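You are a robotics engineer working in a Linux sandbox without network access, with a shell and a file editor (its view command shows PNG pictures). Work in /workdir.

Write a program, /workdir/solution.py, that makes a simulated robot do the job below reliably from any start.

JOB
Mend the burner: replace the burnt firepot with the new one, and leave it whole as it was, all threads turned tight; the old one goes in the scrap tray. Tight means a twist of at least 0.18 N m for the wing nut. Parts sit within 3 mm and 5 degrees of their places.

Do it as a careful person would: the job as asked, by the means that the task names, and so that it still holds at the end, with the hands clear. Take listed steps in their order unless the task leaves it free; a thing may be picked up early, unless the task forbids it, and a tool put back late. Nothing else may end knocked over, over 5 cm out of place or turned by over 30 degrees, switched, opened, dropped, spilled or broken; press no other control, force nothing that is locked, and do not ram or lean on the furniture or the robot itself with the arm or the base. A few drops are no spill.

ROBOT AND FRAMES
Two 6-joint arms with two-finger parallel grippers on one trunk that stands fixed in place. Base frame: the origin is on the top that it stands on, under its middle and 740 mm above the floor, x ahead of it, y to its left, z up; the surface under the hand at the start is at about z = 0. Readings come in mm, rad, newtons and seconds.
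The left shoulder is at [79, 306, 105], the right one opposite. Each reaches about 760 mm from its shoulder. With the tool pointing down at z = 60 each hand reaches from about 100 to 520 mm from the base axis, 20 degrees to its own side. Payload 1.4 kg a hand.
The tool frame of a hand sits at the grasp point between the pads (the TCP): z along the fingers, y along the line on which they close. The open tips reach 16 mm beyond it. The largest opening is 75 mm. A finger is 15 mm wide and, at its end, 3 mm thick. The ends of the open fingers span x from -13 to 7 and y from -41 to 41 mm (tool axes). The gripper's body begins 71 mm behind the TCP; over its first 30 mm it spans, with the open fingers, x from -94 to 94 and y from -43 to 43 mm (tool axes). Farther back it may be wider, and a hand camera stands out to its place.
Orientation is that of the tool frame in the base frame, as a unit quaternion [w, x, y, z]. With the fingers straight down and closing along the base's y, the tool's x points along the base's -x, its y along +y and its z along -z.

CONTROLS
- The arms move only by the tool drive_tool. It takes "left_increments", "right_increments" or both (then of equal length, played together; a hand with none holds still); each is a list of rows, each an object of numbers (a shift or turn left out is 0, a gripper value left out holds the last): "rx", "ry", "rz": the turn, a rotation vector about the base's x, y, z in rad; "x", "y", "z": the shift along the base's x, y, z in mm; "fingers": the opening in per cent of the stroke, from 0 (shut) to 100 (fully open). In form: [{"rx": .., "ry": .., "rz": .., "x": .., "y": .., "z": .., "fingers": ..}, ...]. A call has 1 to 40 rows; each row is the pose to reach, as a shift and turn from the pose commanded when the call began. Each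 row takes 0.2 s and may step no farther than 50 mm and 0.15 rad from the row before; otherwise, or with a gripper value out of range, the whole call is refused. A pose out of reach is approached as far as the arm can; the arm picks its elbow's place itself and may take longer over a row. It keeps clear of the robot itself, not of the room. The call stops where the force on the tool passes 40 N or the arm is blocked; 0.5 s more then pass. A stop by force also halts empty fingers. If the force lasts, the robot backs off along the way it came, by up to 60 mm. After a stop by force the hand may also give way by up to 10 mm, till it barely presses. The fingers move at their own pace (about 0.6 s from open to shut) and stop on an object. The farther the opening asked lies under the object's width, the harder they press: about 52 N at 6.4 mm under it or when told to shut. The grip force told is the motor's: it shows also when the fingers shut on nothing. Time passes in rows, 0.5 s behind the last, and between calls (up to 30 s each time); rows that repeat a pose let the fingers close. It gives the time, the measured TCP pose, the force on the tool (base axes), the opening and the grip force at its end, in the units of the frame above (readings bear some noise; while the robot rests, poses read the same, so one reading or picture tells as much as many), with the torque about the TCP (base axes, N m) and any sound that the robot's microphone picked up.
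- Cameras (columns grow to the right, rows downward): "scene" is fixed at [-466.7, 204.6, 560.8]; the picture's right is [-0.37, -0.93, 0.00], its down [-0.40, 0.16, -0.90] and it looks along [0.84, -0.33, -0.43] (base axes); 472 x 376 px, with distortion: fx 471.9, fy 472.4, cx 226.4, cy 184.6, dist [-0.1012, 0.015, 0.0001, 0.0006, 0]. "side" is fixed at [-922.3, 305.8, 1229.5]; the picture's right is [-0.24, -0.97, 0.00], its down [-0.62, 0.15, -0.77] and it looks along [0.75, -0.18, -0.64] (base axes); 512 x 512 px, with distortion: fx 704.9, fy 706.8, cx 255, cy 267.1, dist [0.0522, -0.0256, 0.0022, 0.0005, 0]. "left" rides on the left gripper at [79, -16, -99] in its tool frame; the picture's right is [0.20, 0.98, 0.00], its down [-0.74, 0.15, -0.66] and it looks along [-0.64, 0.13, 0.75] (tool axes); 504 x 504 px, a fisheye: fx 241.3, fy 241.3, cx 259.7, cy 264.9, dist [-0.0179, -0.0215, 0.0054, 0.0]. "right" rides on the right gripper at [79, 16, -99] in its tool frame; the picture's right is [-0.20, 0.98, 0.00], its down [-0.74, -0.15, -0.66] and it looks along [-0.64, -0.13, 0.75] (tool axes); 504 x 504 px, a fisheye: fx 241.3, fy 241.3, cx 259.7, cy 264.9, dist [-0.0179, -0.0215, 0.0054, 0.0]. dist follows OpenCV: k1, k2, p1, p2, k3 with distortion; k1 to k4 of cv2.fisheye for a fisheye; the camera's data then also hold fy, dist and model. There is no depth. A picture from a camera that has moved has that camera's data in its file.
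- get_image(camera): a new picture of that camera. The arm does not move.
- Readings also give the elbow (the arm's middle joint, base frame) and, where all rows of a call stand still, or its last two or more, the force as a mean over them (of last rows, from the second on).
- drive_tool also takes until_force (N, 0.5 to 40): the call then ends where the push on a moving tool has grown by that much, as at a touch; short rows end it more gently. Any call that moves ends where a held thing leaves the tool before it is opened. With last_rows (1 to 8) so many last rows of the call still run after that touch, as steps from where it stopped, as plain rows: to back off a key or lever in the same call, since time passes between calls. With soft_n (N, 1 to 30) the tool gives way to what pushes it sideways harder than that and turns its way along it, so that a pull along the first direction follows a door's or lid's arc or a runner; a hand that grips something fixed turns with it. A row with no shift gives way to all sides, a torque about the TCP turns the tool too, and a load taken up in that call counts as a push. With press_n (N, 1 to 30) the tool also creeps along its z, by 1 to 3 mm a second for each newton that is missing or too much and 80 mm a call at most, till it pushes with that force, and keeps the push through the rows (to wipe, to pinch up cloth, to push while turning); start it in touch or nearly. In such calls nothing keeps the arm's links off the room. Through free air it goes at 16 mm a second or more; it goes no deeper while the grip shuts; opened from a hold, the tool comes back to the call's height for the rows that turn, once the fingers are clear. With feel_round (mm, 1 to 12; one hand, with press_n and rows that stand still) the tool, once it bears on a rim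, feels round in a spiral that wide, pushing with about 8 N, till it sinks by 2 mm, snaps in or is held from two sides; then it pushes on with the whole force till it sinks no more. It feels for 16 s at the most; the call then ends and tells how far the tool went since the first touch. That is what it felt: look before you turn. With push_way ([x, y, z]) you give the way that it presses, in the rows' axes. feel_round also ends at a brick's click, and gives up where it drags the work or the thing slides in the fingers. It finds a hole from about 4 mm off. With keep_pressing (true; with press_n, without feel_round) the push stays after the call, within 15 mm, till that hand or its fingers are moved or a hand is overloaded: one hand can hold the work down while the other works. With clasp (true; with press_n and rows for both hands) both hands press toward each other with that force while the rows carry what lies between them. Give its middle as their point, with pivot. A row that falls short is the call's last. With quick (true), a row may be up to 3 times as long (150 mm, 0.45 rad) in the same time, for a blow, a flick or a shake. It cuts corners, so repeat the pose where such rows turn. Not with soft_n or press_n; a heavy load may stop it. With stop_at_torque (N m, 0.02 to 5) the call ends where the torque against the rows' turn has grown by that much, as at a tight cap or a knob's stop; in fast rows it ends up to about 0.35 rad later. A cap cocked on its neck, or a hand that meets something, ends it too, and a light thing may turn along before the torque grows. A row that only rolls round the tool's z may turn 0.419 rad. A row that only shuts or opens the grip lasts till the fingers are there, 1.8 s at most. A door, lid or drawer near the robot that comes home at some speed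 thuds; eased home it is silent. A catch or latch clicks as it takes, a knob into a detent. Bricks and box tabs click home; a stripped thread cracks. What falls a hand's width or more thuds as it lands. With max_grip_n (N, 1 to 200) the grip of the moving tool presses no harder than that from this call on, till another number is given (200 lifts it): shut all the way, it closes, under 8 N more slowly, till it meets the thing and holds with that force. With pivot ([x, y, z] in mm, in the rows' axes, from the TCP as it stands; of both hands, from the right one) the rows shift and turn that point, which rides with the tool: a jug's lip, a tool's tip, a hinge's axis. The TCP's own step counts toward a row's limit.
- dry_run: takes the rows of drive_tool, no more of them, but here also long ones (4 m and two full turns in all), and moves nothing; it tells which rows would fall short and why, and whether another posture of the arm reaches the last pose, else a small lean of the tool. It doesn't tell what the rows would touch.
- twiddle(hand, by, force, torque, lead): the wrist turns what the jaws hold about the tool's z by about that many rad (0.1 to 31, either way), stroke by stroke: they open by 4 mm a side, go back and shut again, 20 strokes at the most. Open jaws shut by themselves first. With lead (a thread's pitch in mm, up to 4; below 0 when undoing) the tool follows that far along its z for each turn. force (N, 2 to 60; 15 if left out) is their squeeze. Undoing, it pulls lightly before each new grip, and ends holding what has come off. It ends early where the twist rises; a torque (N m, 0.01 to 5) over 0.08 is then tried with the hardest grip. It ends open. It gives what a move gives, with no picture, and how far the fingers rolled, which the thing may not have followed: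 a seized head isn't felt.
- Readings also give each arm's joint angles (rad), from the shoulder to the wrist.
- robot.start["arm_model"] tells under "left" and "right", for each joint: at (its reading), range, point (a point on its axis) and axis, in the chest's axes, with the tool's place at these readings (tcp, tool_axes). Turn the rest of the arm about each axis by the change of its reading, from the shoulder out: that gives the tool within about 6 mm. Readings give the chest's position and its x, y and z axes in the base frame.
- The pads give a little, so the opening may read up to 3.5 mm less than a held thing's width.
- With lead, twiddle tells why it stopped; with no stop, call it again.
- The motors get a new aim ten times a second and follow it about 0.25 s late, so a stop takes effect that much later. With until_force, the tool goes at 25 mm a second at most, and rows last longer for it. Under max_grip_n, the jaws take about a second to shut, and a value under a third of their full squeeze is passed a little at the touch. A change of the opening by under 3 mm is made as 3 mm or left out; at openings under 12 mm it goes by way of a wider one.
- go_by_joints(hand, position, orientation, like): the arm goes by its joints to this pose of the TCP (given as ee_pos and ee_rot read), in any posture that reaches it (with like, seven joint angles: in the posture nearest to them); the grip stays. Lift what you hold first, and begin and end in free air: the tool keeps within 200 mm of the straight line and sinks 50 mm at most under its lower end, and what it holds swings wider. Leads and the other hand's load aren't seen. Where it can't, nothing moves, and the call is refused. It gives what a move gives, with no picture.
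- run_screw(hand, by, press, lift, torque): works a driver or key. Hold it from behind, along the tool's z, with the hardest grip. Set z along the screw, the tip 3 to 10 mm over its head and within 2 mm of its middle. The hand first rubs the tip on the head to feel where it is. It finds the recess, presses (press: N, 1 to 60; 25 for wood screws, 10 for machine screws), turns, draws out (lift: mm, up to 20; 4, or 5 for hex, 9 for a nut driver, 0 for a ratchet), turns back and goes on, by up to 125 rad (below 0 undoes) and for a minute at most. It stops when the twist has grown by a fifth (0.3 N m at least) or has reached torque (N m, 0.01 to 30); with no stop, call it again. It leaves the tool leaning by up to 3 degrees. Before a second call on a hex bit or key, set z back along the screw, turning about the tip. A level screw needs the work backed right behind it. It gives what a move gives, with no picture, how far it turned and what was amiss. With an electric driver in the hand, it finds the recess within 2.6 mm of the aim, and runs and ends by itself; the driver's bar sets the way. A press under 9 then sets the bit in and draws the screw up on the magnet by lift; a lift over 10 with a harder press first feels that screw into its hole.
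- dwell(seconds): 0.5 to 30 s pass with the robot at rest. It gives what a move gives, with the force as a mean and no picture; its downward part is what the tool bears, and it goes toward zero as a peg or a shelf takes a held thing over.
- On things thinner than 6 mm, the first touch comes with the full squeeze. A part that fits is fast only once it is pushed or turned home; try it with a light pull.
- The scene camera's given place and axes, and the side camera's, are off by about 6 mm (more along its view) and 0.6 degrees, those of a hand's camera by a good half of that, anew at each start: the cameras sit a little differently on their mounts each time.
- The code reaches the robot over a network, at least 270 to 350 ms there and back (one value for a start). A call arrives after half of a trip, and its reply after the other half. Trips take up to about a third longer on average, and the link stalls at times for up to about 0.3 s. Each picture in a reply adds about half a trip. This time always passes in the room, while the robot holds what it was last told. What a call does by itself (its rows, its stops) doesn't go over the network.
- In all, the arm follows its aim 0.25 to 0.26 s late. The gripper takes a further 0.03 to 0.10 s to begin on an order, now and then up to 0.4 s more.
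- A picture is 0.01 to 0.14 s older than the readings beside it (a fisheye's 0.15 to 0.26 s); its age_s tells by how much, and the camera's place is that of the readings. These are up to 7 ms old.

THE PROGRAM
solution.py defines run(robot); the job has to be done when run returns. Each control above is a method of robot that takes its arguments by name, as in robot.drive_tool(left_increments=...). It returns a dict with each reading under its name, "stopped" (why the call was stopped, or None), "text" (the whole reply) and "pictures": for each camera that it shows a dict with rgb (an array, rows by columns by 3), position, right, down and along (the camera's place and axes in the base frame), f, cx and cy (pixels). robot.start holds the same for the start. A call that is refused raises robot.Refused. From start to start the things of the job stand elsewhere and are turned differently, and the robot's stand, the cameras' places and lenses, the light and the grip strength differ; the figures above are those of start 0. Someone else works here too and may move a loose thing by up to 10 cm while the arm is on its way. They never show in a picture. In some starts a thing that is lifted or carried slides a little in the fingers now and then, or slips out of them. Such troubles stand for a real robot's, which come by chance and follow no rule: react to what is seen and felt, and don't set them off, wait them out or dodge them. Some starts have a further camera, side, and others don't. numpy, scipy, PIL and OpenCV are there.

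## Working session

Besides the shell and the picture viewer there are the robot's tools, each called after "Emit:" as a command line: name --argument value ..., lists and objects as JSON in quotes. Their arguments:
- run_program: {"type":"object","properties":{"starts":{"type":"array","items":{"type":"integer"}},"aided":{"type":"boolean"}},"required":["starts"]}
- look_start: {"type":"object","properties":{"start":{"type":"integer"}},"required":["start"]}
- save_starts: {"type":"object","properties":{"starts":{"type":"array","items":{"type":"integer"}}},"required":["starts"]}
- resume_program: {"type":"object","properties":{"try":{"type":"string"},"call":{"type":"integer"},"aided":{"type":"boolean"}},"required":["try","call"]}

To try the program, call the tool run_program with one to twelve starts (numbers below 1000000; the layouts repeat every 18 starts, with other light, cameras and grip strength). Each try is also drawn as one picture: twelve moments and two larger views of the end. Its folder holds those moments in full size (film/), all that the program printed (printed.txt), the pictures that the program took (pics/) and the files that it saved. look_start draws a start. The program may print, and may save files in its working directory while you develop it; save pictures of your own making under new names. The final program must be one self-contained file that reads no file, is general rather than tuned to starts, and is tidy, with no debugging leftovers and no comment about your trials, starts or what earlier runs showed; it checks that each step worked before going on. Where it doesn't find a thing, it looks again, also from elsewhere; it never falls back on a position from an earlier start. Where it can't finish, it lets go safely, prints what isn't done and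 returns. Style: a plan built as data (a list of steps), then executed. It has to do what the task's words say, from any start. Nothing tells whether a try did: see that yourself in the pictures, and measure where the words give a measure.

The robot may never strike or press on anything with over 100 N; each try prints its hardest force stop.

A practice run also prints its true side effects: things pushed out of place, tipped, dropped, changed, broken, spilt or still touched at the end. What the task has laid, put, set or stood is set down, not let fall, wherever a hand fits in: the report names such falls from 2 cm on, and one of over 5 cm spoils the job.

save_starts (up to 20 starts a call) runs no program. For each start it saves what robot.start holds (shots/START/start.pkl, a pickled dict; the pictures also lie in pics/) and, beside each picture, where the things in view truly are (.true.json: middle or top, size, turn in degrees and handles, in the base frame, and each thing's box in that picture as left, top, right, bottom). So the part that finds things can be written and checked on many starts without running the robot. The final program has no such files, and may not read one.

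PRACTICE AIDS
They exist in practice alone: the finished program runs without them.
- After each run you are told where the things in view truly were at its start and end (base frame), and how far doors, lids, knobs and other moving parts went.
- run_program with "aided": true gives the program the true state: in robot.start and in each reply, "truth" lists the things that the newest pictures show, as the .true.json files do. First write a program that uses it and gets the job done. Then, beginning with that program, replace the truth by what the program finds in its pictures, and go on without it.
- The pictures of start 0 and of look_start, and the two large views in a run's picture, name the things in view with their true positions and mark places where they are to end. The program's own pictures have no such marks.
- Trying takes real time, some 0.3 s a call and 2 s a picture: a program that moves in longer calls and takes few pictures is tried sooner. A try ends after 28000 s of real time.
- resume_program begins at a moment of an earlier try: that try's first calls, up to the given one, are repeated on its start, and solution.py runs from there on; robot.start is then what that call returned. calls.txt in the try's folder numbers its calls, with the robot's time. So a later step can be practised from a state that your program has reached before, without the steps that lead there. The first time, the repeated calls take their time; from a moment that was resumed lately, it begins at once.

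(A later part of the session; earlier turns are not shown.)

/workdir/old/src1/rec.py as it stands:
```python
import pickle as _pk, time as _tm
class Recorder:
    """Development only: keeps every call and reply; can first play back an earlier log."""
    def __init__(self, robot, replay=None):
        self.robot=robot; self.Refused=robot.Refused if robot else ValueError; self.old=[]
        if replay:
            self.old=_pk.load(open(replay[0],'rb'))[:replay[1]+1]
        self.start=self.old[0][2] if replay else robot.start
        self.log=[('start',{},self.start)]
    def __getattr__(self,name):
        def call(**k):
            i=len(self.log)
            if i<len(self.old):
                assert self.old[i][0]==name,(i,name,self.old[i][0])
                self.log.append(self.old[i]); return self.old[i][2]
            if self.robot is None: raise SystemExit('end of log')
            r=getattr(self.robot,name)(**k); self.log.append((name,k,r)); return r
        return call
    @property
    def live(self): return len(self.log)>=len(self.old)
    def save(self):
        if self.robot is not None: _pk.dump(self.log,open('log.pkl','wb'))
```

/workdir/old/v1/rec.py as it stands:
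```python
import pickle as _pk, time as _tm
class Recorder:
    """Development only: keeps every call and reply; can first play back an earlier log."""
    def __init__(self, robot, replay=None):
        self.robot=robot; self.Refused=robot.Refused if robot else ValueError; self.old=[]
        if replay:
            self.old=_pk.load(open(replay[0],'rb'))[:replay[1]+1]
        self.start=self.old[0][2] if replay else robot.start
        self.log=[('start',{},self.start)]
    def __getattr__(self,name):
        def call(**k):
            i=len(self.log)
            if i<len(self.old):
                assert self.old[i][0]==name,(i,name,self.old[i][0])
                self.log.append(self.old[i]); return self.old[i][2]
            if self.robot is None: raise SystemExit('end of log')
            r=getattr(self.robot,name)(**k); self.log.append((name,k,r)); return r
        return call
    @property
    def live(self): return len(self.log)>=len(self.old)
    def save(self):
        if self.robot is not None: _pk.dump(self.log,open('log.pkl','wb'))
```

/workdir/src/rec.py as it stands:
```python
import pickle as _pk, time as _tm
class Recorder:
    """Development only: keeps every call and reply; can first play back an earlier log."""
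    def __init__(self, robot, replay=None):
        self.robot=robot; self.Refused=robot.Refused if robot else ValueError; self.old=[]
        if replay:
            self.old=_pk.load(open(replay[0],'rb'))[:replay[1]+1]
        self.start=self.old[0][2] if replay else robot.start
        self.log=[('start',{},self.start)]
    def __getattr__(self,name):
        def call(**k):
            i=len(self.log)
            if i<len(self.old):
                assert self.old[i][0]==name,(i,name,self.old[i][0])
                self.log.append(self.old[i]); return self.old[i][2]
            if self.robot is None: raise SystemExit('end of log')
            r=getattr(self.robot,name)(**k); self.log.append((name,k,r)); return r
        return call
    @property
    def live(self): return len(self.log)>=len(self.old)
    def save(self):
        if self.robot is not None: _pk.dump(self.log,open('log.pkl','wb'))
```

```bash
cd /workdir && ls -la . src && cat build.sh && wc -l src/*.py
```

```text
.:
total 219644
drwxr-xr-x  9 agent agent      4096 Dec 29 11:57 .
drwxr-xr-x 22 root  root       4096 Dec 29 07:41 ..
drwx------  3 agent agent      4096 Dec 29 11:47 .config
-rwxr-xr-x  1 agent agent       261 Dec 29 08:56 build.sh
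-rw-r--r--  1 agent agent      4539 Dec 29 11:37 dev.py
-rw-r--r--  1 agent agent  18133281 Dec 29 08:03 err.pkl
-rw-r--r--  1 agent agent      2363 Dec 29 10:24 fake.py
-rw-r--r--  1 agent agent 206008246 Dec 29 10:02 fits8.pkl
-rw-r--r--  1 agent agent        78 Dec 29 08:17 offline.py
drwxr-xr-x  4 agent agent      4096 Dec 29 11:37 old
drwxr-xr-x  2 agent agent      4096 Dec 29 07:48 pics
drwxr-xr-x 42 agent agent      4096 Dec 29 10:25 runs
drwxr-xr-x 19 agent agent      4096 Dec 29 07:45 shots
-rw-r--r--  1 agent agent       807 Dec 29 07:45 show_truth.py
-rw-r--r--  1 agent agent     58012 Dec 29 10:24 solution.py
drwxr-xr-x  2 agent agent      4096 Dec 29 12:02 src
drwxr-xr-x  3 agent agent      4096 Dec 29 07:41 start0
-rw-r--r--  1 agent agent      1291 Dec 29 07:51 t1.py
-rw-r--r--  1 agent agent       368 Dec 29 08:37 t10.py
-rw-r--r--  1 agent agent       424 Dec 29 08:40 t11.py
-rw-r--r--  1 agent agent       562 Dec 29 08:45 t12.py
-rw-r--r--  1 agent agent       574 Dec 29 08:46 t13.py
-rw-r--r--  1 agent agent      1029 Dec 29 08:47 t14.py
-rw-r--r--  1 agent agent      1782 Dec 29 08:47 t15.py
-rw-r--r--  1 agent agent       298 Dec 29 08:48 t16.py
-rw-r--r--  1 agent agent      1783 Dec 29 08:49 t17.py
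-rw-r--r--  1 agent agent      1463 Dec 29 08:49 t18.py
-rw-r--r--  1 agent agent      1098 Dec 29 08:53 t19.py
-rw-r--r--  1 agent agent      1188 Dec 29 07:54 t1b.py
-rw-r--r--  1 agent agent      1141 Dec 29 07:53 t2.py
-rw-r--r--  1 agent agent      3607 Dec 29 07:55 t3.py
-rw-r--r--  1 agent agent       981 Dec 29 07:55 t4.py
-rw-r--r--  1 agent agent      1325 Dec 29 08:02 t5.py
-rw-r--r--  1 agent agent      1850 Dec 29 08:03 t6.py
-rw-r--r--  1 agent agent       715 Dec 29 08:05 t7.py
-rw-r--r--  1 agent agent       278 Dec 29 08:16 t8.py
-rw-r--r--  1 agent agent      1088 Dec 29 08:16 t9.py
-rw-r--r--  1 agent agent    277213 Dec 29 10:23 true7.pkl
-rw-r--r--  1 agent agent    158514 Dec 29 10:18 true8.pkl
-rw-r--r--  1 agent agent       715 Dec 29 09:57 u1.py
-rw-r--r--  1 agent agent      1109 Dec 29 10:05 u10.py
-rw-r--r--  1 agent agent       655 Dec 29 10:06 u11.py
-rw-r--r--  1 agent agent       433 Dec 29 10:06 u12.py
-rw-r--r--  1 agent agent       533 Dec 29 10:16 u13.py
-rw-r--r--  1 agent agent      1009 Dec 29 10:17 u14.py
-rw-r--r--  1 agent agent      1616 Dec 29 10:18 u15.py
-rw-r--r--  1 agent agent      1425 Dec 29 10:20 u16.py
-rw-r--r--  1 agent agent      2555 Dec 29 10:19 u17.py
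-rw-r--r--  1 agent agent       643 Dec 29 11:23 u18.py
-rw-r--r--  1 agent agent      1098 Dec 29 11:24 u19.py
-rw-r--r--  1 agent agent      1109 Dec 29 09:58 u2.py
-rw-r--r--  1 agent agent       228 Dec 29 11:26 u20.py
-rw-r--r--  1 agent agent       520 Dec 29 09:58 u3.py
-rw-r--r--  1 agent agent      1029 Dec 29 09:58 u4.py
-rw-r--r--  1 agent agent       479 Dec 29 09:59 u5.py
-rw-r--r--  1 agent agent      1249 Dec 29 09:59 u6.py
-rw-r--r--  1 agent agent      1325 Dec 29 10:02 u7.py
-rw-r--r--  1 agent agent      1209 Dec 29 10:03 u8.py
-rw-r--r--  1 agent agent      1219 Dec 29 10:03 u9.py
-rw-r--r--  1 agent agent       217 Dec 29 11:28 v1.py
-rw-r--r--  1 agent agent       277 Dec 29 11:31 v2.py
-rw-r--r--  1 agent agent      1454 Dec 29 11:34 v3.py
-rw-r--r--  1 agent agent       948 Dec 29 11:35 v4.py
-rw-r--r--  1 agent agent       900 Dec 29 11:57 v5.py
-rw-r--r--  1 agent agent      1767 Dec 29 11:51 w1.py
-rw-r--r--  1 agent agent       587 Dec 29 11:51 w2.py
-rw-r--r--  1 agent agent      1394 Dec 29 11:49 w3.py
-rw-r--r--  1 agent agent       451 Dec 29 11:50 w4.py
-rw-r--r--  1 agent agent      1211 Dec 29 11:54 w5.py

src:
total 192
drwxr-xr-x 2 agent agent  4096 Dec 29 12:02 .
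drwxr-xr-x 9 agent agent  4096 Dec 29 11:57 ..
-rw-r--r-- 1 agent agent  9177 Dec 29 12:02 a_geom.py
-rw-r--r-- 1 agent agent  7083 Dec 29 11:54 b_fit.py
-rw-r--r-- 1 agent agent  3895 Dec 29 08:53 c_arm.py
-rw-r--r-- 1 agent agent  3786 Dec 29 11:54 d_models.py
-rw-r--r-- 1 agent agent 11806 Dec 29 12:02 e_hand.py
-rw-r--r-- 1 agent agent  1360 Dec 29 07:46 exp1.py
-rw-r--r-- 1 agent agent 14214 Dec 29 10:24 exp10.py
-rw-r--r-- 1 agent agent   655 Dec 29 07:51 exp2.py
-rw-r--r-- 1 agent agent  1562 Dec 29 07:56 exp3.py
-rw-r--r-- 1 agent agent  2231 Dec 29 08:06 exp4.py
-rw-r--r-- 1 agent agent  3945 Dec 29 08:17 exp5.py
-rw-r--r-- 1 agent agent  1134 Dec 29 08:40 exp6.py
-rw-r--r-- 1 agent agent 13854 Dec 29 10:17 exp7.py
-rw-r--r-- 1 agent agent   928 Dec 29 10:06 exp8.py
-rw-r--r-- 1 agent agent 14003 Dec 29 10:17 exp9.py
-rw-r--r-- 1 agent agent  8405 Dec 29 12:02 f_room.py
-rw-r--r-- 1 agent agent 12612 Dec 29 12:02 g_sight.py
-rw-r--r-- 1 agent agent 26367 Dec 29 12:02 h_job.py
-rw-r--r-- 1 agent agent  1957 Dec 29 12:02 i_plan.py
-rw-r--r-- 1 agent agent   877 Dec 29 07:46 kin0.py
-rw-r--r-- 1 agent agent  1051 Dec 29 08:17 rec.py
#!/bin/bash
# usage: build.sh exp [replaylog n]
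cd /workdir
if [ -n "$2" ]; then R="REPLAY=('/workdir/runs/$2/log.pkl',$3)"; else R="REPLAY=None"; fi
(for f in src/[a-f]_*.py; do cat $f; echo; echo; done; cat src/rec.py; echo "$R"; cat src/$1.py) > solution.py
   246 src/a_geom.py
   132 src/b_fit.py
    70 src/c_arm.py
    85 src/d_models.py
   250 src/e_hand.py
    28 src/exp1.py
   206 src/exp10.py
    15 src/exp2.py
    34 src/exp3.py
    38 src/exp4.py
    67 src/exp5.py
    25 src/exp6.py
   200 src/exp7.py
    13 src/exp8.py
   203 src/exp9.py
   167 src/f_room.py
   234 src/g_sight.py
   501 src/h_job.py
    45 src/i_plan.py
    20 src/kin0.py
    22 src/rec.py
  2601 total
```

```bash
cd /workdir && cat src/a_geom.py src/b_fit.py
```

```text
import itertools
from collections import namedtuple

import cv2
import numpy as np
from scipy.linalg import block_diag
from scipy.spatial import ConvexHull
from scipy.spatial.transform import Rotation

# ---------------------------------------------------------------- frames

UP = np.array([0.0, 0.0, 1.0])
DOWN = np.diag([-1.0, 1.0, -1.0])


def turn(vector):
    return cv2.Rodrigues(np.array(vector, float))[0]


def turn_of(matrix):
    return Rotation.from_matrix(matrix[:3, :3]).as_rotvec()


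def spin(angle):
    c, s = np.cos(angle), np.sin(angle)
    return np.array([[c, -s, 0], [s, c, 0], [0, 0, 1.0]])


def frame(place=(0, 0, 0), axes=None):
    out = np.eye(4)
    out[:3, 3] = place
    if axes is not None:
        out[:3, :3] = axes
    return out


def flat(x, y, yaw, z=0.0):
    return frame((x, y, z), spin(yaw))


def inv(pose):
    return frame(-pose[:3, :3].T @ pose[:3, 3], pose[:3, :3].T)


def raised(pose, height):
    return frame((0, 0, height)) @ pose


def carry(pose, points):
    return np.asarray(points, float) @ pose[:3, :3].T + pose[:3, 3]


def yaw_of(pose):
    return np.arctan2(pose[1, 0], pose[0, 0])


def wrap(angle, period=2 * np.pi):
    return (angle + period / 2) % period - period / 2


def first(items):
    return items[0]


def norm(vector):
    return float(np.linalg.norm(vector))


def unit(vectors):
    vectors = np.asarray(vectors, float)
    return vectors / np.maximum(np.linalg.norm(vectors, axis=-1, keepdims=True), 1e-9)


def nudged(pose, step):
    """The pose shifted by step[:3] and turned by step[3:], both in its own axes."""
    return pose @ frame(step[:3], turn(step[3:]))


def apart(pose, other):
    """The step that leads from pose to other, in the axes of pose."""
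    step = inv(pose) @ other
    return np.r_[step[:3, 3], turn_of(step)]


def between(pose, other, share):
    return nudged(pose, apart(pose, other) * share)


def tilt_of(pose):
    return np.arccos(np.clip(pose[2, 2], -1, 1))


# ---------------------------------------------------------------- pictures

class Picture:
    """One picture with its lens; pose is the camera's frame as the robot tells it."""

    def __init__(self, data):
        self.rgb = np.ascontiguousarray(data["rgb"], np.uint8)
        axes = np.array([data["right"], data["down"], data["along"]], float).T
        self.pose = frame(data["position"], Rotation.from_matrix(axes).as_matrix())
        self.focal = np.array([data["f"], data.get("fy", data["f"])], float)
        self.middle = np.array([data["cx"], data["cy"]], float)
        self.dist = np.r_[np.array(data.get("dist", []), float), np.zeros(5)][:5]
        self.fisheye = data.get("model") == "fisheye"
        self.height, self.width = self.rgb.shape[:2]
        self.light = cv2.GaussianBlur((self.rgb.astype(np.float32) / 255) ** 1.4, (0, 0), 0.6)
        self.tone = 255 * np.sqrt(self.light + 0.002)

    def pixels(self, points):
        """Pixels of points given in the camera's frame."""
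        x, y, z = np.moveaxis(np.asarray(points, float), -1, 0)
        k = self.dist
        if self.fisheye:
            r = np.maximum(np.hypot(x, y), 1e-9)
            a = np.minimum(np.arctan2(r, z), 2.0)
            s = a * (1 + a ** 2 * (k[0] + a ** 2 * (k[1] + a ** 2 * (k[2] + a ** 2 * k[3])))) / r
            u, v = x * s, y * s
        else:
            z = np.maximum(z, 0.6 * np.hypot(x, y) + 1e-6)
            x, y = x / z, y / z
            q = x * x + y * y
            s = 1 + q * (k[0] + q * (k[1] + q * k[4]))
            u = x * s + 2 * k[2] * x * y + k[3] * (q + 2 * x * x)
            v = y * s + 2 * k[3] * x * y + k[2] * (q + 2 * y * y)
        return np.stack([u, v], -1) * self.focal + self.middle

    def rays(self, pixels):
        """Unit rays, in the camera's frame, through these pixels."""
        want = (np.asarray(pixels, float) - self.middle) / self.focal
        guess = want.copy()
        for _ in range(8):
            a = np.maximum(np.linalg.norm(guess, axis=-1, keepdims=True), 1e-9)
            if self.fisheye:
                ray = np.concatenate([guess / a * np.sin(a), np.cos(a)], -1)
            else:
                ray = unit(np.concatenate([guess, np.ones_like(a)], -1))
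            guess += want - (self.pixels(ray) - self.middle) / self.focal
        return ray

    def inside(self, pixels, margin=3):
        u, v = np.moveaxis(pixels, -1, 0)
        ok = (u > margin) & (v > margin) & (u < self.width - 1 - margin) & (v < self.height - 1 - margin)
        if self.fisheye:
            ok &= np.linalg.norm(pixels - self.middle, axis=-1) < 1.05 * self.focal[0] - margin
        return ok


def sample(image, pixels):
    """Interpolated values of an image at an array of pixels."""
    spots = np.ascontiguousarray(pixels, np.float32).reshape(-1, 2)
    count = len(spots)
    spots = np.concatenate([spots, np.zeros((-count % 512 + 512 * (count == 0), 2), np.float32)])
    values = cv2.remap(image, spots.reshape(-1, 512, 2), None, cv2.INTER_LINEAR, borderMode=cv2.BORDER_REPLICATE)
    return values.reshape(len(spots), -1)[:count].reshape(pixels.shape[:-1] + image.shape[2:])


# ---------------------------------------------------------------- shapes

class Shape:
    """Convex solids that hide things, and points along the edges that show in a picture."""

    def __init__(self, gap=3.0):
        self.gap = gap
        self.solids = []
        self.corners = []
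        self.edges = np.zeros((0, 13))

    def edge(self, a, b, faces=None, ends=0.0):
        """An edge from a to b; with the normals of its two faces it shows only as an outline."""
        a, b = np.array(a, float), np.array(b, float)
        length = norm(b - a)
        count = max(1, int(round(length / self.gap)))
        points = a + np.outer((np.arange(count) + 0.5) / count, b - a)
        rest = np.r_[(b - a) / length, np.zeros(6) if faces is None else np.ravel(faces), length / count]
        self.edges = np.vstack([self.edges, np.c_[points, np.tile(rest, (count, 1))]])

    def loop(self, points):
        for a, b in zip(points, np.roll(points, -1, 0)):
            self.edge(a, b)

    def solid(self, points, drawn=True, sharp=0.9):
        hull = ConvexHull(np.array(points, float))
        planes = hull.equations
        self.solids.append(planes[np.unique(np.round(planes, 4), axis=0, return_index=True)[1]])
        self.corners.append(hull.points[hull.vertices])
        for i, neighbours in enumerate(hull.neighbors if drawn else []):
            for k, j in enumerate(neighbours):
                bend = np.arccos(np.clip(planes[i, :3] @ planes[j, :3], -1, 1))
                if j > i and bend > 0.02:
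                    a, b = hull.points[np.delete(hull.simplices[i], k)]
                    self.edge(a, b, None if bend > sharp else planes[[i, j], :3])
        return self

    def add(self, other, pose=np.eye(4), drawn=True):
        axes = pose[:3, :3]
        for planes, corners in zip(other.solids, other.corners):
            normals = planes[:, :3] @ axes.T
            self.solids.append(np.c_[normals, planes[:, 3] - normals @ pose[:3, 3]])
            self.corners.append(carry(pose, corners))
        if drawn:
            e = other.edges
            moved = [carry(pose, e[:, :3])] + [e[:, i:i + 3] @ axes.T for i in (3, 6, 9)] + [e[:, 12:]]
            self.edges = np.vstack([self.edges, np.hstack(moved)])
        return self

    def hides(self, eye, points, grow=-0.15):
        """Which of the points lie in or behind the solids, grown by so many mm, as seen from the eye."""
        rays = np.asarray(points - eye, np.float32).T
        hidden = np.zeros(len(points), bool)
        for planes in self.solids:
            start = (planes[:, :3] @ eye + planes[:, 3] - grow).astype(np.float32)
            slope = planes[:, :3].astype(np.float32) @ rays + np.float32(1e-12)
            at = -start[:, None] / slope
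            hidden |= np.where(slope < 0, at, 0).max(0).clip(0) < np.where(slope > 0, at, 1).min(0).clip(None, 1)
        return hidden

    def showing(self, eye):
        """The edge points that can be seen from the eye, given in the shape's frame."""
        e = self.edges
        view = e[:, :3] - eye
        e = e[(view * e[:, 6:9]).sum(1) * (view * e[:, 9:12]).sum(1) <= 0]
        return e[~self.hides(eye, e[:, :3])]


def ring(length, width, radius, z, steps=4):
    """A rectangle with round corners, about the z axis."""
    points = []
    for k, (sx, sy) in enumerate([(1, 1), (-1, 1), (-1, -1), (1, -1)]):
        for a in (k + np.linspace(0, 1, steps + 1 if radius else 1)) * np.pi / 2:
            points.append([sx * (length / 2 - radius) + radius * np.cos(a),
                           sy * (width / 2 - radius) + radius * np.sin(a), z])
    return np.array(points)


def disc(radius, z, steps=16):
    a = np.arange(steps) * 2 * np.pi / steps
    return np.c_[radius * np.cos(a), radius * np.sin(a), np.full(steps, z)]


def block(length, width, low, high, radius=0):
    return np.vstack([ring(length, width, radius, low), ring(length, width, radius, high)])


def rod(radius, low, high, steps=16):
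    return np.vstack([disc(radius, low, steps), disc(radius, high, steps)])
# ---------------------------------------------------------------- fitting shapes to pictures

def doubt(shift, tilt, about=(0, 0, 0)):
    """Covariance of a pose step: shifts in mm, and turns in degrees about a point."""
    shift = np.broadcast_to(shift, 3)
    tilt = np.radians(np.broadcast_to(tilt, 3))
    ways = [np.r_[a * s, 0, 0, 0] for a, s in zip(np.eye(3), shift)]
    ways += [np.r_[np.cross(about, a), a] * t for a, t in zip(np.eye(3), tilt)]
    return np.array(ways).T @ np.array(ways) + np.diag([1e-4] * 3 + [1e-9] * 3)


def unhidden(points, screens):
    """Which points of the camera's frame no screen hides; a screen is a shape, its pose and a margin."""
    keep = np.ones(len(points), bool)
    for screen, place, grow in screens:
        back = inv(place)
        keep[keep] = ~screen.hides(back[:3, 3], carry(back, points[keep]), grow)
    return keep


def edges_in_view(picture, shape, pose, screens):
    """The edge points of a shape that show at this pose in the camera's frame."""
    edges = shape.showing(inv(pose)[:3, 3])
    edges = edges[picture.inside(picture.pixels(carry(pose, edges[:, :3])))]
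    return edges[unhidden(carry(pose, edges[:, :3]), screens)]


def outline(picture, edges, pose):
    """The pixels of edge points, the edges' normals there, and a weight for the length that each stands for."""
    pixels = picture.pixels(carry(pose, edges[:, :3]))
    along = picture.pixels(carry(pose, edges[:, :3] + edges[:, 3:6] * edges[:, 12:])) - pixels
    return pixels, unit(along)[:, ::-1] * [1, -1], np.minimum(np.linalg.norm(along, axis=1), 6) / 4


def edge_profiles(picture, pixels, normals, offsets):
    """How sharply the colour changes along each normal, and the factor that turns this into contrast."""
    spots = pixels[:, None] + normals[:, None] * offsets[None, :, None]
    across, along = normals[:, None] * 0.6, normals[:, None, ::-1] * [0.9, -0.9]
    ahead, behind = (sum(sample(picture.light, spots + side * across + k * along) for k in (-1, 0, 1)) / 3
                     for side in (1, -1))
    return np.linalg.norm(ahead - behind, axis=-1), 106 / np.sqrt((ahead + behind).mean(-1) / 2 + 0.002)


def edge_maps(picture):
    """For eight directions, how likely an edge across that direction is at each pixel."""
    if not hasattr(picture, "maps"):
        gx, gy = (cv2.Sobel(picture.tone, cv2.CV_32F, i, 1 - i, scale=0.125) for i in (1, 0))
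        whole = np.sqrt((gx ** 2 + gy ** 2).sum(-1)) + 1e-3
        picture.maps = []
        for a in np.arange(8) * np.pi / 8:
            part = np.linalg.norm(gx * np.cos(a) + gy * np.sin(a), axis=-1)
            likely = (part / whole) ** 6 * part ** 2 / (part ** 2 + 60)
            picture.maps.append(cv2.GaussianBlur(likely.astype(np.float32), (0, 0), 1.2))
    return picture.maps


def best_shifts(picture, pixels, normals, weights, reach, count):
    """The shifts of an outline, in pixels, at which it lies best on the picture's edges, each with its merit."""
    maps = [np.pad(m, reach) for m in edge_maps(picture)]
    total = np.zeros((2 * reach + 1,) * 2, np.float32)
    ways = np.round(np.arctan2(normals[:, 1], normals[:, 0]) * 8 / np.pi).astype(int) % 8
    for (u, v), way, weight in zip(np.round(pixels).astype(int), ways, weights):
        total += weight * maps[way][v:v + 2 * reach + 1, u:u + 2 * reach + 1]
    rows, columns = np.nonzero(total == cv2.dilate(total, np.ones((5, 5))))
    order = np.argsort(-total[rows, columns])[:count]
    return zip(np.c_[columns[order], rows[order]] - reach, total[rows, columns][order] - 0.12 * weights.sum())


def slopes(picture, pose, points):
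    """Change of the points' pixels with a step of the pose."""
    base = picture.pixels(carry(pose, points))
    sizes = [0.05] * 3 + [0.0005] * 3
    return np.stack([(picture.pixels(carry(nudged(pose, s * w), points)) - base) / s
                     for s, w in zip(sizes, np.eye(6))], -1)


def nearest_edges(picture, pixels, normals, spread):
    """Offset of the likeliest edge along each normal, and the trust in it."""
    offsets = np.arange(-2.5 * spread - 1, 2.5 * spread + 1.01, 0.5)
    p, gain = edge_profiles(picture, pixels, normals, offsets)
    left, mid, right = p[:, :-2], p[:, 1:-1], p[:, 2:]
    at = offsets[1:-1] + 0.25 * (left - right) / np.minimum(left - 2 * mid + right, -1e-9)
    peak = (mid >= left) & (mid > right)
    power = (mid * gain[:, 1:-1]) ** 2
    likely = np.where(peak, power / (power + 50) * np.exp(-0.5 * (np.where(peak, at, 0) / spread) ** 2), 0)
    total = likely.sum(1)
    return (likely * np.where(peak, at, 0)).sum(1) / (total + 1e-9), likely.max(1)


class Fit:
    """A shape's pose in the camera's frame, with the share and number of its edge points that match."""

    def __init__(self, pose, share=0.0, count=0.0, cost=0.0, cover=None):
        self.pose, self.share, self.count, self.cost, self.cover = pose, share, count, cost, cover
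        self.colour = 1.0
        self.merit = count - 0.25 * count / max(share, 0.01) - 0.5 * cost


def settle(picture, shape, pose, guess, cover, screens=()):
    """Draw a shape's edges on to the nearest ones in the picture; guess and cover are the prior."""
    stiff = np.linalg.inv(cover)
    for spreads in ((3, 2, 2, 1.4), (1.4, 1, 1, 0.7, 0.7)):
        edges = edges_in_view(picture, shape, pose, screens)
        if len(edges) < 8:
            return Fit(pose)
        for spread in spreads:
            pixels, normals, weights = outline(picture, edges, pose)
            offsets, trust = nearest_edges(picture, pixels, normals, spread)
            rows = np.einsum("ni,nij->nj", normals, slopes(picture, pose, edges[:, :3]))
            heft = weights * trust / (trust + 0.15) / spread ** 2
            known = rows.T @ (rows * heft[:, None]) + stiff
            pose = nudged(pose, np.linalg.solve(known, rows.T @ (heft * offsets) - stiff @ apart(guess, pose)))
    pixels, normals, weights = outline(picture, edges, pose)
    count = weights @ nearest_edges(picture, pixels, normals, 0.8)[1]
    off = apart(guess, pose)
    return Fit(pose, count / weights.sum(), count, off @ stiff @ off, np.linalg.inv(known))


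def locate(picture, shape, guesses, cover, screens=(), reach=12, tries=3):
    """Fit a shape whose picture may lie up to reach pixels from where one of the guesses puts it."""
    starts = []
    for guess in guesses:
        edges = edges_in_view(picture, shape, guess, screens)
        if len(edges) < 8:
            continue
        rows = slopes(picture, guess, edges[:, :3]).reshape(-1, 6) * 2 / np.sqrt(len(edges))
        gain = np.linalg.solve(rows.T @ rows + np.linalg.inv(cover), rows.T * 2 / np.sqrt(len(edges)))
        for shift, merit in best_shifts(picture, *outline(picture, edges, guess), reach, 2):
            starts.append((merit, nudged(guess, gain @ np.tile(shift, len(edges))), guess))
    starts.sort(key=lambda start: -start[0])
    fits = [settle(picture, shape, pose, guess, cover, screens) for _, pose, guess in starts[:tries]]
    return max(fits, key=lambda fit: fit.merit, default=Fit(np.eye(4)))
```

```bash
cd /workdir && cat src/c_arm.py src/d_models.py src/e_hand.py
```

```text
# ---------------------------------------------------------------- the arms' geometry

JOINT_AXES = (2, 1, 1, 1, 0, 2)
JOINT_STEPS = np.array([[0, 0, 0], [20, 0, 0], [0, 0, 264], [245, 0, 60], [0, 0, -74], [0, 0, 0.0]])
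TCP_STEP = np.array([-44, 0, -166.3])
JOINT_ZEROS = np.array([0, 0, 1, 1, 1, 0]) * np.pi / 2

# Balls that cover the arm, as link, x, y, z and radius; link 6 is the tool.
ARM_BALLS = np.array(
    [[1, 0, 0, z, 43] for z in (30, 90, 150, 210, 264)] + [[2, x, 0, 58, 43] for x in (20, 75, 130, 190, 245)]
    + [[3, 0, 0, -60, 46], [3, 45, 0, -74, 42], [3, 70, 0, -74, 42]]
    + [[6, -44, 0, -135, 40], [6, -44, 0, -98, 40], [6, 10, 0, -122, 14], [6, 45, 0, -113, 14], [6, 79, 0, -104, 24]]
    + [[6, x, y, -76, 21] for x in (-78, -44, -10) for y in (-32, 0, 32)], float)
FINGER_BALLS = np.array([[2, 1.5, 11, 6], [-3, 3, 0, 11], [-9, 4, -16, 17], [-5, 11, -42, 16], [-30, 8, -40, 20],
                         [-52, 12, -58, 20], [-76, 12, -66, 18], [-5, 14, -62, 16]], float)


class Linkage:
    """One arm's kinematics; its six angles turn about the base's z, y, y, y, x and z when all are zero."""

    def __init__(self, start, side):
        model = start["arm_model"][side]
        self.foot = frame(start["chest position"], np.array(start["chest axes"], float).T) @ frame(
            np.r_[model["point"][0][:2], 0])
        mirror = np.sign(model["axis"][0][2])
        self.signs = np.array([mirror, 1, 1, 1, -mirror, -mirror])
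        self.low, self.high = np.sort([self.angles(ends) for ends in np.array(model["range"]).T], 0)

    def angles(self, readings):
        return (np.delete(np.array(readings, float), 2) - JOINT_ZEROS) * self.signs

    def links(self, angles):
        """The frame of each joint, then the tool's, for one posture or an array of them."""
        out = [self.foot]
        for step, axis, angle in zip(JOINT_STEPS, JOINT_AXES, np.moveaxis(angles, -1, 0)):
            i, j = (axis + 1) % 3, (axis + 2) % 3
            link = np.tile(frame(step), np.shape(angle) + (1, 1))
            link[..., i, i] = link[..., j, j] = np.cos(angle)
            link[..., j, i], link[..., i, j] = np.sin(angle), -np.sin(angle)
            out.append(out[-1] @ link)
        return np.stack(out[1:] + [out[-1] @ frame(TCP_STEP, DOWN)], -3)

    def tool(self, angles):
        return self.links(angles)[..., 6, :, :]

    def solve(self, pose):
        """The angles for a tool pose, elbow up, and how far (rad) the elbow is from its full stretch."""
        local = inv(self.foot) @ pose
        axes = local[:3, :3] @ DOWN
        wrist = local[:3, 3] - axes @ TCP_STEP
        swing = np.arctan2(wrist[1], wrist[0])
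        rest = spin(-swing) @ axes
        pitch = np.arctan2(rest[0, 2], rest[2, 2])
        out = np.hypot(wrist[0], wrist[1]) - JOINT_STEPS[1, 0] - JOINT_STEPS[4, 2] * np.sin(pitch)
        up = wrist[2] - JOINT_STEPS[4, 2] * np.cos(pitch)
        upper, lower, span = norm(JOINT_STEPS[2]), norm(JOINT_STEPS[3]), np.hypot(out, up)
        bend = np.arccos(np.clip((span ** 2 - upper ** 2 - lower ** 2) / (2 * upper * lower), -1, 1))
        shoulder = np.arctan2(out, up) - np.arctan2(lower * np.sin(bend), upper + lower * np.cos(bend))
        elbow = bend - np.arctan2(JOINT_STEPS[3, 0], JOINT_STEPS[3, 2])
        angles = np.array([swing, shoulder, elbow, pitch - shoulder - elbow,
                           -np.arcsin(np.clip(rest[1, 2], -1, 1)), np.arctan2(rest[1, 0], rest[1, 1])])
        return angles, (upper + lower - 12 - span) / 100

    def room(self, angles):
        return np.minimum(angles - self.low, self.high - angles).min(-1)

    def balls(self, angles, balls):
        """The middles of these balls at one posture or an array of them."""
        links = self.links(angles)[..., balls[:, 0].astype(int), :3, :]
        return np.einsum("...nij,nj->...ni", links[..., :3], balls[:, 1:4]) + links[..., 3]
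# ---------------------------------------------------------------- the things of the job (mm)

BASE_TOP, POT_SEAT, BAR_SEAT, NUT_SEAT, STUD_TOP, STUD_X = 50.0, 22.0, 82.0, 87.0, 95.0, 68.0
POT_HEIGHT, TRAY_FLOOR, PAD, PITCH = 60.0, 4.0, 10.0, 1.0
LEAFLET_FOOT, LEAFLET_CARD = (420.0, 193.0), np.array([[-96.5, 0.0], [46.0, 264.0]])


def base_shape():
    """The burner's base with the pocket's mouth, the pillars, the studs, and room for its air tube on either side."""
    shape = Shape().solid(block(180, 104, 0, BASE_TOP))
    shape.solid(block(36, 164, 6, 43), drawn=False)
    shape.loop(ring(84.5, 48.4, 0, BASE_TOP + 0.2))
    for x in (-STUD_X, STUD_X):
        shape.solid(rod(7.8, BASE_TOP, BAR_SEAT, 6) + [x, 0, 0], sharp=1.3)
        shape.solid(rod(2.5, BAR_SEAT, STUD_TOP, 8) + [x, 0, 0], drawn=False)
    return shape


def pot_shape():
    shape = Shape().solid(block(90, 54, 28, POT_HEIGHT, 8)).solid(block(80, 44, 0, 28, 4))
    shape.loop(ring(84, 48, 6, POT_HEIGHT + 0.2))
    return shape


def bar_shape():
    shape = Shape().solid(block(164, 28, 0, 5))
    shape.solid(np.vstack([ring(52, 24, 0, 5.1), ring(32, 24, 0, 20)]), sharp=0.6)
    for x in (-STUD_X, STUD_X):
        shape.loop(disc(4, 5.2, 8) + [x, 0, 0])
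    return shape


def finger_shape(gap):
    """Both fingers at this opening and the gripper's body, in the tool's frame."""
    shape = Shape(2.0)
    for side in (-1, 1):
        def at(*points):
            return (np.array(points, float) + [0, gap / 2, 0]) * [1, side, 1]
        tip = [[7, 0.1, 15], [7.5, 2.8, 15], [-3.6, 0.1, 15], [-3.6, 2.8, 15]]
        knee = [[7.7, 0, -13], [7.8, 7.6, -13], [-16.3, 0.1, 0.5], [-28, 1, -13], [-24, 7, -13]]
        root = [[8, 0, -43], [7.9, 19.9, -42.6], [-43.5, 2, -29.5], [-66, 2, -56], [-60, 25, -56], [8, 27, -60],
                [8, 0, -60]]
        shape.solid(at(*tip, *knee), drawn=False)
        shape.solid(at(*knee, *root), drawn=False)
        shape.solid(at([8, 0, -58], [8, 28, -58], [-66, 0, -56], [-66, 28, -56], [-20, 0, -90], [-20, 26, -90],
                       [-66, 0, -90]), drawn=False)
        for a, b in ((tip[0], tip[1]), (tip[1], knee[1]), (knee[1], root[1])):
            shape.edge(*at(a, b))
        for a, b in ((tip[0], tip[2]), (tip[2], knee[2]), (knee[2], root[2])):
            shape.edge(*at(a, b), faces=[[-0.7, 0, 0.7], [0, -side, 0]])
    shape.solid(block(84, 100, -200, -66) - [44, 0, 0], drawn=False)
    return shape


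def nut_shape():
    shape = Shape(1.5).solid(np.vstack([disc(7.0, 0), disc(7.4, 10.8)]))
    shape.loop(disc(3.75, 10.8, 12))
    wing = [(5.5, 1), (12.2, 5.4), (18.7, 14.7), (17.3, 21.2), (14.7, 22.4), (9.7, 21.4), (5.5, 8.7)]
    for side in (-1, 1):
        shape.solid([[side * r, y, z] for r, z in wing for y in (-2.0, 2.0)], sharp=1.3)
    return shape


def tray_shape():
    shape = Shape(4.0).solid(block(124, 94, 0, TRAY_FLOOR, 8), drawn=False)
    shape.loop(ring(130, 100, 10, 22))
    shape.loop(ring(124, 94, 7, 22))
    return shape


def leaflet_shape():
    """A card that leans back over its foot and two ribs."""
    shape = Shape().solid(block(*LEAFLET_FOOT, 0, 2), drawn=False)
    shape.solid([[x, y + back, z] for x in (-210, 210) for y, z in LEAFLET_CARD for back in (0, 3)], drawn=False)
    return shape.solid([[x, y, z] for x in (-128, 128) for y, z in ((-90, 2), (80, 2), (5, 183))], drawn=False)


def stand_shape():
    """The mast between the arms, and the arms' feet."""
    shape = Shape().solid(rod(52, 0, 125, 8), drawn=False)
    shape.solid(np.vstack([disc(26, 100, 8), disc(26, 650, 8) - [185, 0, 0]]), drawn=False)
    for y in (-300, 300):
        shape.solid(block(90, 210, 0, 6) + [60, y, 0], drawn=False)
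        shape.solid(rod(48, 0, 100, 8) + [60, y, 0], drawn=False)
    return shape
# ---------------------------------------------------------------- what is known

class Trouble(Exception):
    """A step didn't go as planned."""


class Belief:
    """A Kalman filter; its users each own a part of the mean."""

    def __init__(self):
        self.mean, self.cover = np.zeros(0), np.zeros((0, 0))

    def add(self, spread):
        self.mean = np.r_[self.mean, np.zeros(len(spread))]
        self.cover = block_diag(self.cover, np.diag(np.square(spread)))
        return np.arange(len(self.mean))[-len(spread):]

    def loosen(self, part, cover):
        self.cover[np.ix_(part, part)] += cover

    def fade(self, part, keep, spread):
        """Forget a share of what is known of a part whose own spread is given."""
        self.mean[part] *= keep
        self.cover[part] *= keep
        self.cover[:, part] *= keep
        self.loosen(part, np.diag(np.square(spread)) * (1 - keep ** 2))

    def slope(self, pose_at, part):
        """How a pose that depends on this part of the mean changes with it."""
        pose, slope = pose_at(self.mean), np.zeros((6, len(self.mean)))
        for i in part:
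            slope[:, i] = apart(pose, pose_at(self.mean + 1e-4 * (np.arange(len(self.mean)) == i))) * 1e4
        return slope

    def surprise(self, slope, off, noise):
        return off @ np.linalg.solve(slope @ self.cover @ slope.T + noise, off)

    def learn(self, slope, off, noise):
        gain = self.cover @ slope.T @ np.linalg.inv(slope @ self.cover @ slope.T + noise)
        self.mean = self.mean + gain @ off
        self.cover = self.cover - gain @ slope @ self.cover
        self.cover = (self.cover + self.cover.T) / 2


# ---------------------------------------------------------------- one arm, its hand and its camera

FRICTION = np.array([0.0045, 0.0095, 0.0095, 0.005, 0.006, 0.007])
BACKLASH = np.array([0.003, 0.0008, 0.0005, 0.001, 0.0013, 0.001])
JITTER = np.array([0.6] * 3 + [0.002] * 3)
ERRORS = np.r_[np.radians([1.3, 1.1, 1.0, 1.8, 1.6, 2.5]), 1.0, 0.6, 1.2, [0.003] * 3]
STROKE = 75.0


def paced(count):
    """Shares of a way for rows that start and end gently; none is longer than 1 / count."""
    steps = np.r_[0.4, 0.75, np.ones(max(count - 2, 0)), 0.65, 0.3] if count > 2 else np.ones(count)
    return np.cumsum(steps) / steps.sum()


class Hand:
    """Moves one arm and keeps an estimate of where its fingers truly are.

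    The shared belief holds what sets the true tool apart from the read one: an offset for each joint,
    a fixed step at the tool, and a step that changes with the posture. The hand itself follows what sets
    the readings apart from the commands: each joint's friction, backlash and sag."""

    def __init__(self, robot, side, belief):
        self.robot, self.side, self.belief = robot, side, belief
        self.linkage = Linkage(robot.start, side)
        self.geared = self.linkage.angles(robot.start[side + "_joint angles"])
        self.take(robot.start)
        self.command = self.linkage.tool(self.angles)
        self.opening = self.gap
        self.load = None
        self.sag = np.zeros(6)
        self.mount = inv(self.command) @ Picture(robot.start["pictures"][side]).pose
        self.part = belief.add(np.r_[ERRORS, JITTER])
        belief.mean[self.part[[2, 3, 6]]] = -0.01, 0.015, -0.7

    def take(self, reply):
        self.reply = reply
        self.angles = self.linkage.angles(reply[self.side + "_joint angles"])
        self.geared = np.clip(self.geared, self.angles - BACKLASH, self.angles + BACKLASH)
        self.force = np.array(reply[self.side + "_force"], float)
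        self.torque = np.array(reply[self.side + "_ft_torque"], float)
        self.gap = float(reply[self.side + "_finger_gap"])

    def pose_at(self, mean, angles=None):
        errors = mean[self.part]
        angles = self.geared if angles is None else angles
        return nudged(self.linkage.tool(angles + errors[:6]), errors[6:12] + errors[12:])

    @property
    def tool(self):
        return self.pose_at(self.belief.mean)

    @property
    def burden(self):
        """Balls that cover the load, in the tool's frame."""
        return self.load.load(self.load.local) if self.load else None

    def solve(self, pose):
        """The readings at which the tool truly has this pose, and their distance from the joints' ends."""
        errors = self.belief.mean[self.part]
        angles, stretch = self.linkage.solve(pose @ inv(nudged(np.eye(4), errors[6:12] + errors[12:])))
        angles = angles - errors[:6]
        return angles, min(self.linkage.room(angles), stretch)

    def leaning(self, pose, most=1.0, room=0.04):
        """The pose, leant outward as little as is needed to reach it."""
        about = np.cross(unit((pose[:3, 3] - self.linkage.foot[:3, 3]) * [1, 1, 0]), UP)
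        for lean in np.arange(0, most + 0.01, 0.02):
            leant = frame(pose[:3, 3], turn(about * lean) @ pose[:3, :3])
            if self.solve(leant)[1] > room:
                return leant
        return pose

    def balls(self, angles, opening=None, load=None):
        """Middles and radii of the balls that cover arm, fingers and load, at one posture or an array of them."""
        fingers = FINGER_BALLS + [0, (self.gap if opening is None else opening) / 2, 0, 0]
        at_tool = np.vstack([fingers, fingers * [1, -1, 1, 1]] + ([] if load is None else [load]))
        balls = np.vstack([ARM_BALLS, np.c_[np.full(len(at_tool), 6), at_tool]])
        return self.linkage.balls(angles + self.belief.mean[self.part[:6]], balls), balls[:, 4]

    # -- moving

    def aims(self, goals):
        """Joint aims that lead past these goals by the joints' friction, and the readings expected at the end."""
        last, lead = self.angles, self.linkage.solve(self.command)[0] + self.sag - self.angles
        lead = np.clip(lead, -1.4 * FRICTION, 1.4 * FRICTION)
        aims, geared = [], self.geared
        for goal in goals:
            moving, way = np.abs(goal - geared) > 0.0012, np.sign(goal - geared)
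            lead = np.where(moving, way * FRICTION, lead * 0.5)
            geared, last = np.where(moving, goal, geared), np.where(moving, goal + way * BACKLASH, last)
            aims.append(np.clip(last + lead - self.sag, self.linkage.low + 0.004, self.linkage.high - 0.004))
        return aims, last

    def send(self, poses, opening=None, quick=False, **options):
        """Command these poses, one to a row where the step allows it; tells why the call stopped, or None."""
        rows, last = [], self.command
        for pose in poses:
            step = apart(last, pose)
            count = int(max(norm(step[:3]) / 49, norm(step[3:]) / 0.147) / (3 if quick else 1)) + 1
            rows += [between(last, pose, (k + 1) / count) for k in range(count)]
            last = pose
        if opening is not None:
            self.opening = opening
        if quick:
            options["quick"] = True
        before = self.angles
        for first in range(0, len(rows), 40):
            increments = []
            for pose in rows[first:first + 40]:
                step = np.r_[pose[:3, 3] - self.command[:3, 3], turn_of(pose[:3, :3] @ self.command[:3, :3].T)]
                increments.append(dict(zip(("x", "y", "z", "rx", "ry", "rz"), map(float, step))))
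                if opening is not None:
                    increments[-1]["fingers"] = float(np.clip(100 * opening / STROKE, 0, 100))
            self.take(self.robot.drive_tool(**{self.side + "_increments": increments}, **options))
            self.command = pose
            if self.reply["stopped"]:
                self.command = self.linkage.tool(self.angles)
                break
        moved = np.abs(self.angles - before) @ [1, 1, 1, 0.5, 0.5, 0.3]
        self.belief.fade(self.part[12:], np.exp(-np.sqrt(20 * moved)), JITTER)
        self.belief.loosen(self.part[:12], np.diag(0.001 * moved * ERRORS ** 2))
        return self.reply["stopped"]

    def drive(self, goals, opening=None, free=True, wait=0, **options):
        """Lead the readings along joint goals; in free air, learn from where they end."""
        aims, expected = self.aims(goals)
        stopped = self.send([self.command] * wait + list(self.linkage.tool(np.array(aims))), opening, **options)
        if free and not stopped:
            off = self.angles - expected
            self.sag += np.clip(off - 0.75 * np.clip(off, -0.7 * FRICTION, 0.7 * FRICTION), -0.015, 0.015)
        return stopped

    def line(self, pose, step=30.0, origin=None):
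        """Joint goals along the straight way to a pose."""
        origin = self.tool if origin is None else origin
        way = apart(origin, pose)
        count = int(max(norm(way[:3]) / step, norm(way[3:]) / 0.11)) + 1
        return [self.solve(between(origin, pose, share))[0] for share in paced(count)]

    def arc(self, origin, goal, step=42.0, swing=0.25):
        """Joint goals along the even turn of all joints from one posture to another."""
        poses = self.linkage.tool(np.linspace(origin, goal, 9))
        steps = np.array([apart(a, b) for a, b in zip(poses, poses[1:])]) * 8
        count = max(np.linalg.norm(steps[:, :3], axis=1).max() / step, np.linalg.norm(steps[:, 3:], axis=1).max() / swing)
        return [origin + (goal - origin) * share for share in paced(int(count) + 1)]

    def miss(self, pose):
        """How far the tool is from a pose, in mm; its height counts less than its place and turn."""
        tool = self.tool
        return norm(np.r_[(pose[:3, 3] - tool[:3, 3]) * [1, 1, 0.5], 45 * apart(tool, pose)[3:]])

    def go(self, goals, opening=None, **options):
        if self.drive(goals, opening, **options):
            raise Trouble("the %s arm was %s" % (self.side, self.reply["stopped"]))

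    def reach(self, pose, within=1.2, step=20.0, tries=4, free=True):
        """Go straight to a pose, and trim till the tool is within so many mm of it."""
        for _ in range(tries):
            if self.miss(pose) < within:
                break
            self.go(self.line(pose, step), free=free)

    def rise(self, height, step=15.0, free=True):
        self.go(self.line(self.leaning(raised(self.tool, height), room=0.02), step), free=free)

    def lower(self, pose, heights):
        """Aim at these heights over a pose, till the tool bears on something; gives the height it is at."""
        for height in heights:
            stopped = self.drive(self.line(raised(pose, height), 5), free=False)
            if stopped or self.tool[2, 3] - pose[2, 3] > height + 5:
                break
        return self.tool[2, 3] - pose[2, 3]

    def grip(self, opening):
        self.send([self.command] * 2, opening)

    def let_go(self, opening):
        """Stop pushing, then open."""
        self.drive([self.geared] * 2, free=False)
        self.grip(opening)
        self.load = None

    def holds(self, thing):
        return abs(self.gap - thing.grip.width) < 2.5

    # -- looking

    def frame_picture(self, data):
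        """A picture of this hand's camera, tied to the posture and the opening at which it was taken."""
        picture, angles = Picture(data), self.geared
        picture.part = self.part
        picture.pose_at = lambda mean: self.pose_at(mean, angles) @ self.mount
        picture.fingers = finger_shape(self.gap)
        picture.hand = self
        return picture

    def look(self):
        return self.frame_picture(self.robot.get_image(camera=self.side)["pictures"][self.side])

    def find_mount(self, picture):
        """Set the camera's place on the hand from the fingers in its picture."""
        fit = locate(picture, picture.fingers, [inv(self.mount)], doubt(3.5, 0.2, self.mount[:3, 3]), reach=18)
        if fit.share > 0.6:
            self.mount = inv(fit.pose)
        return fit.share
```

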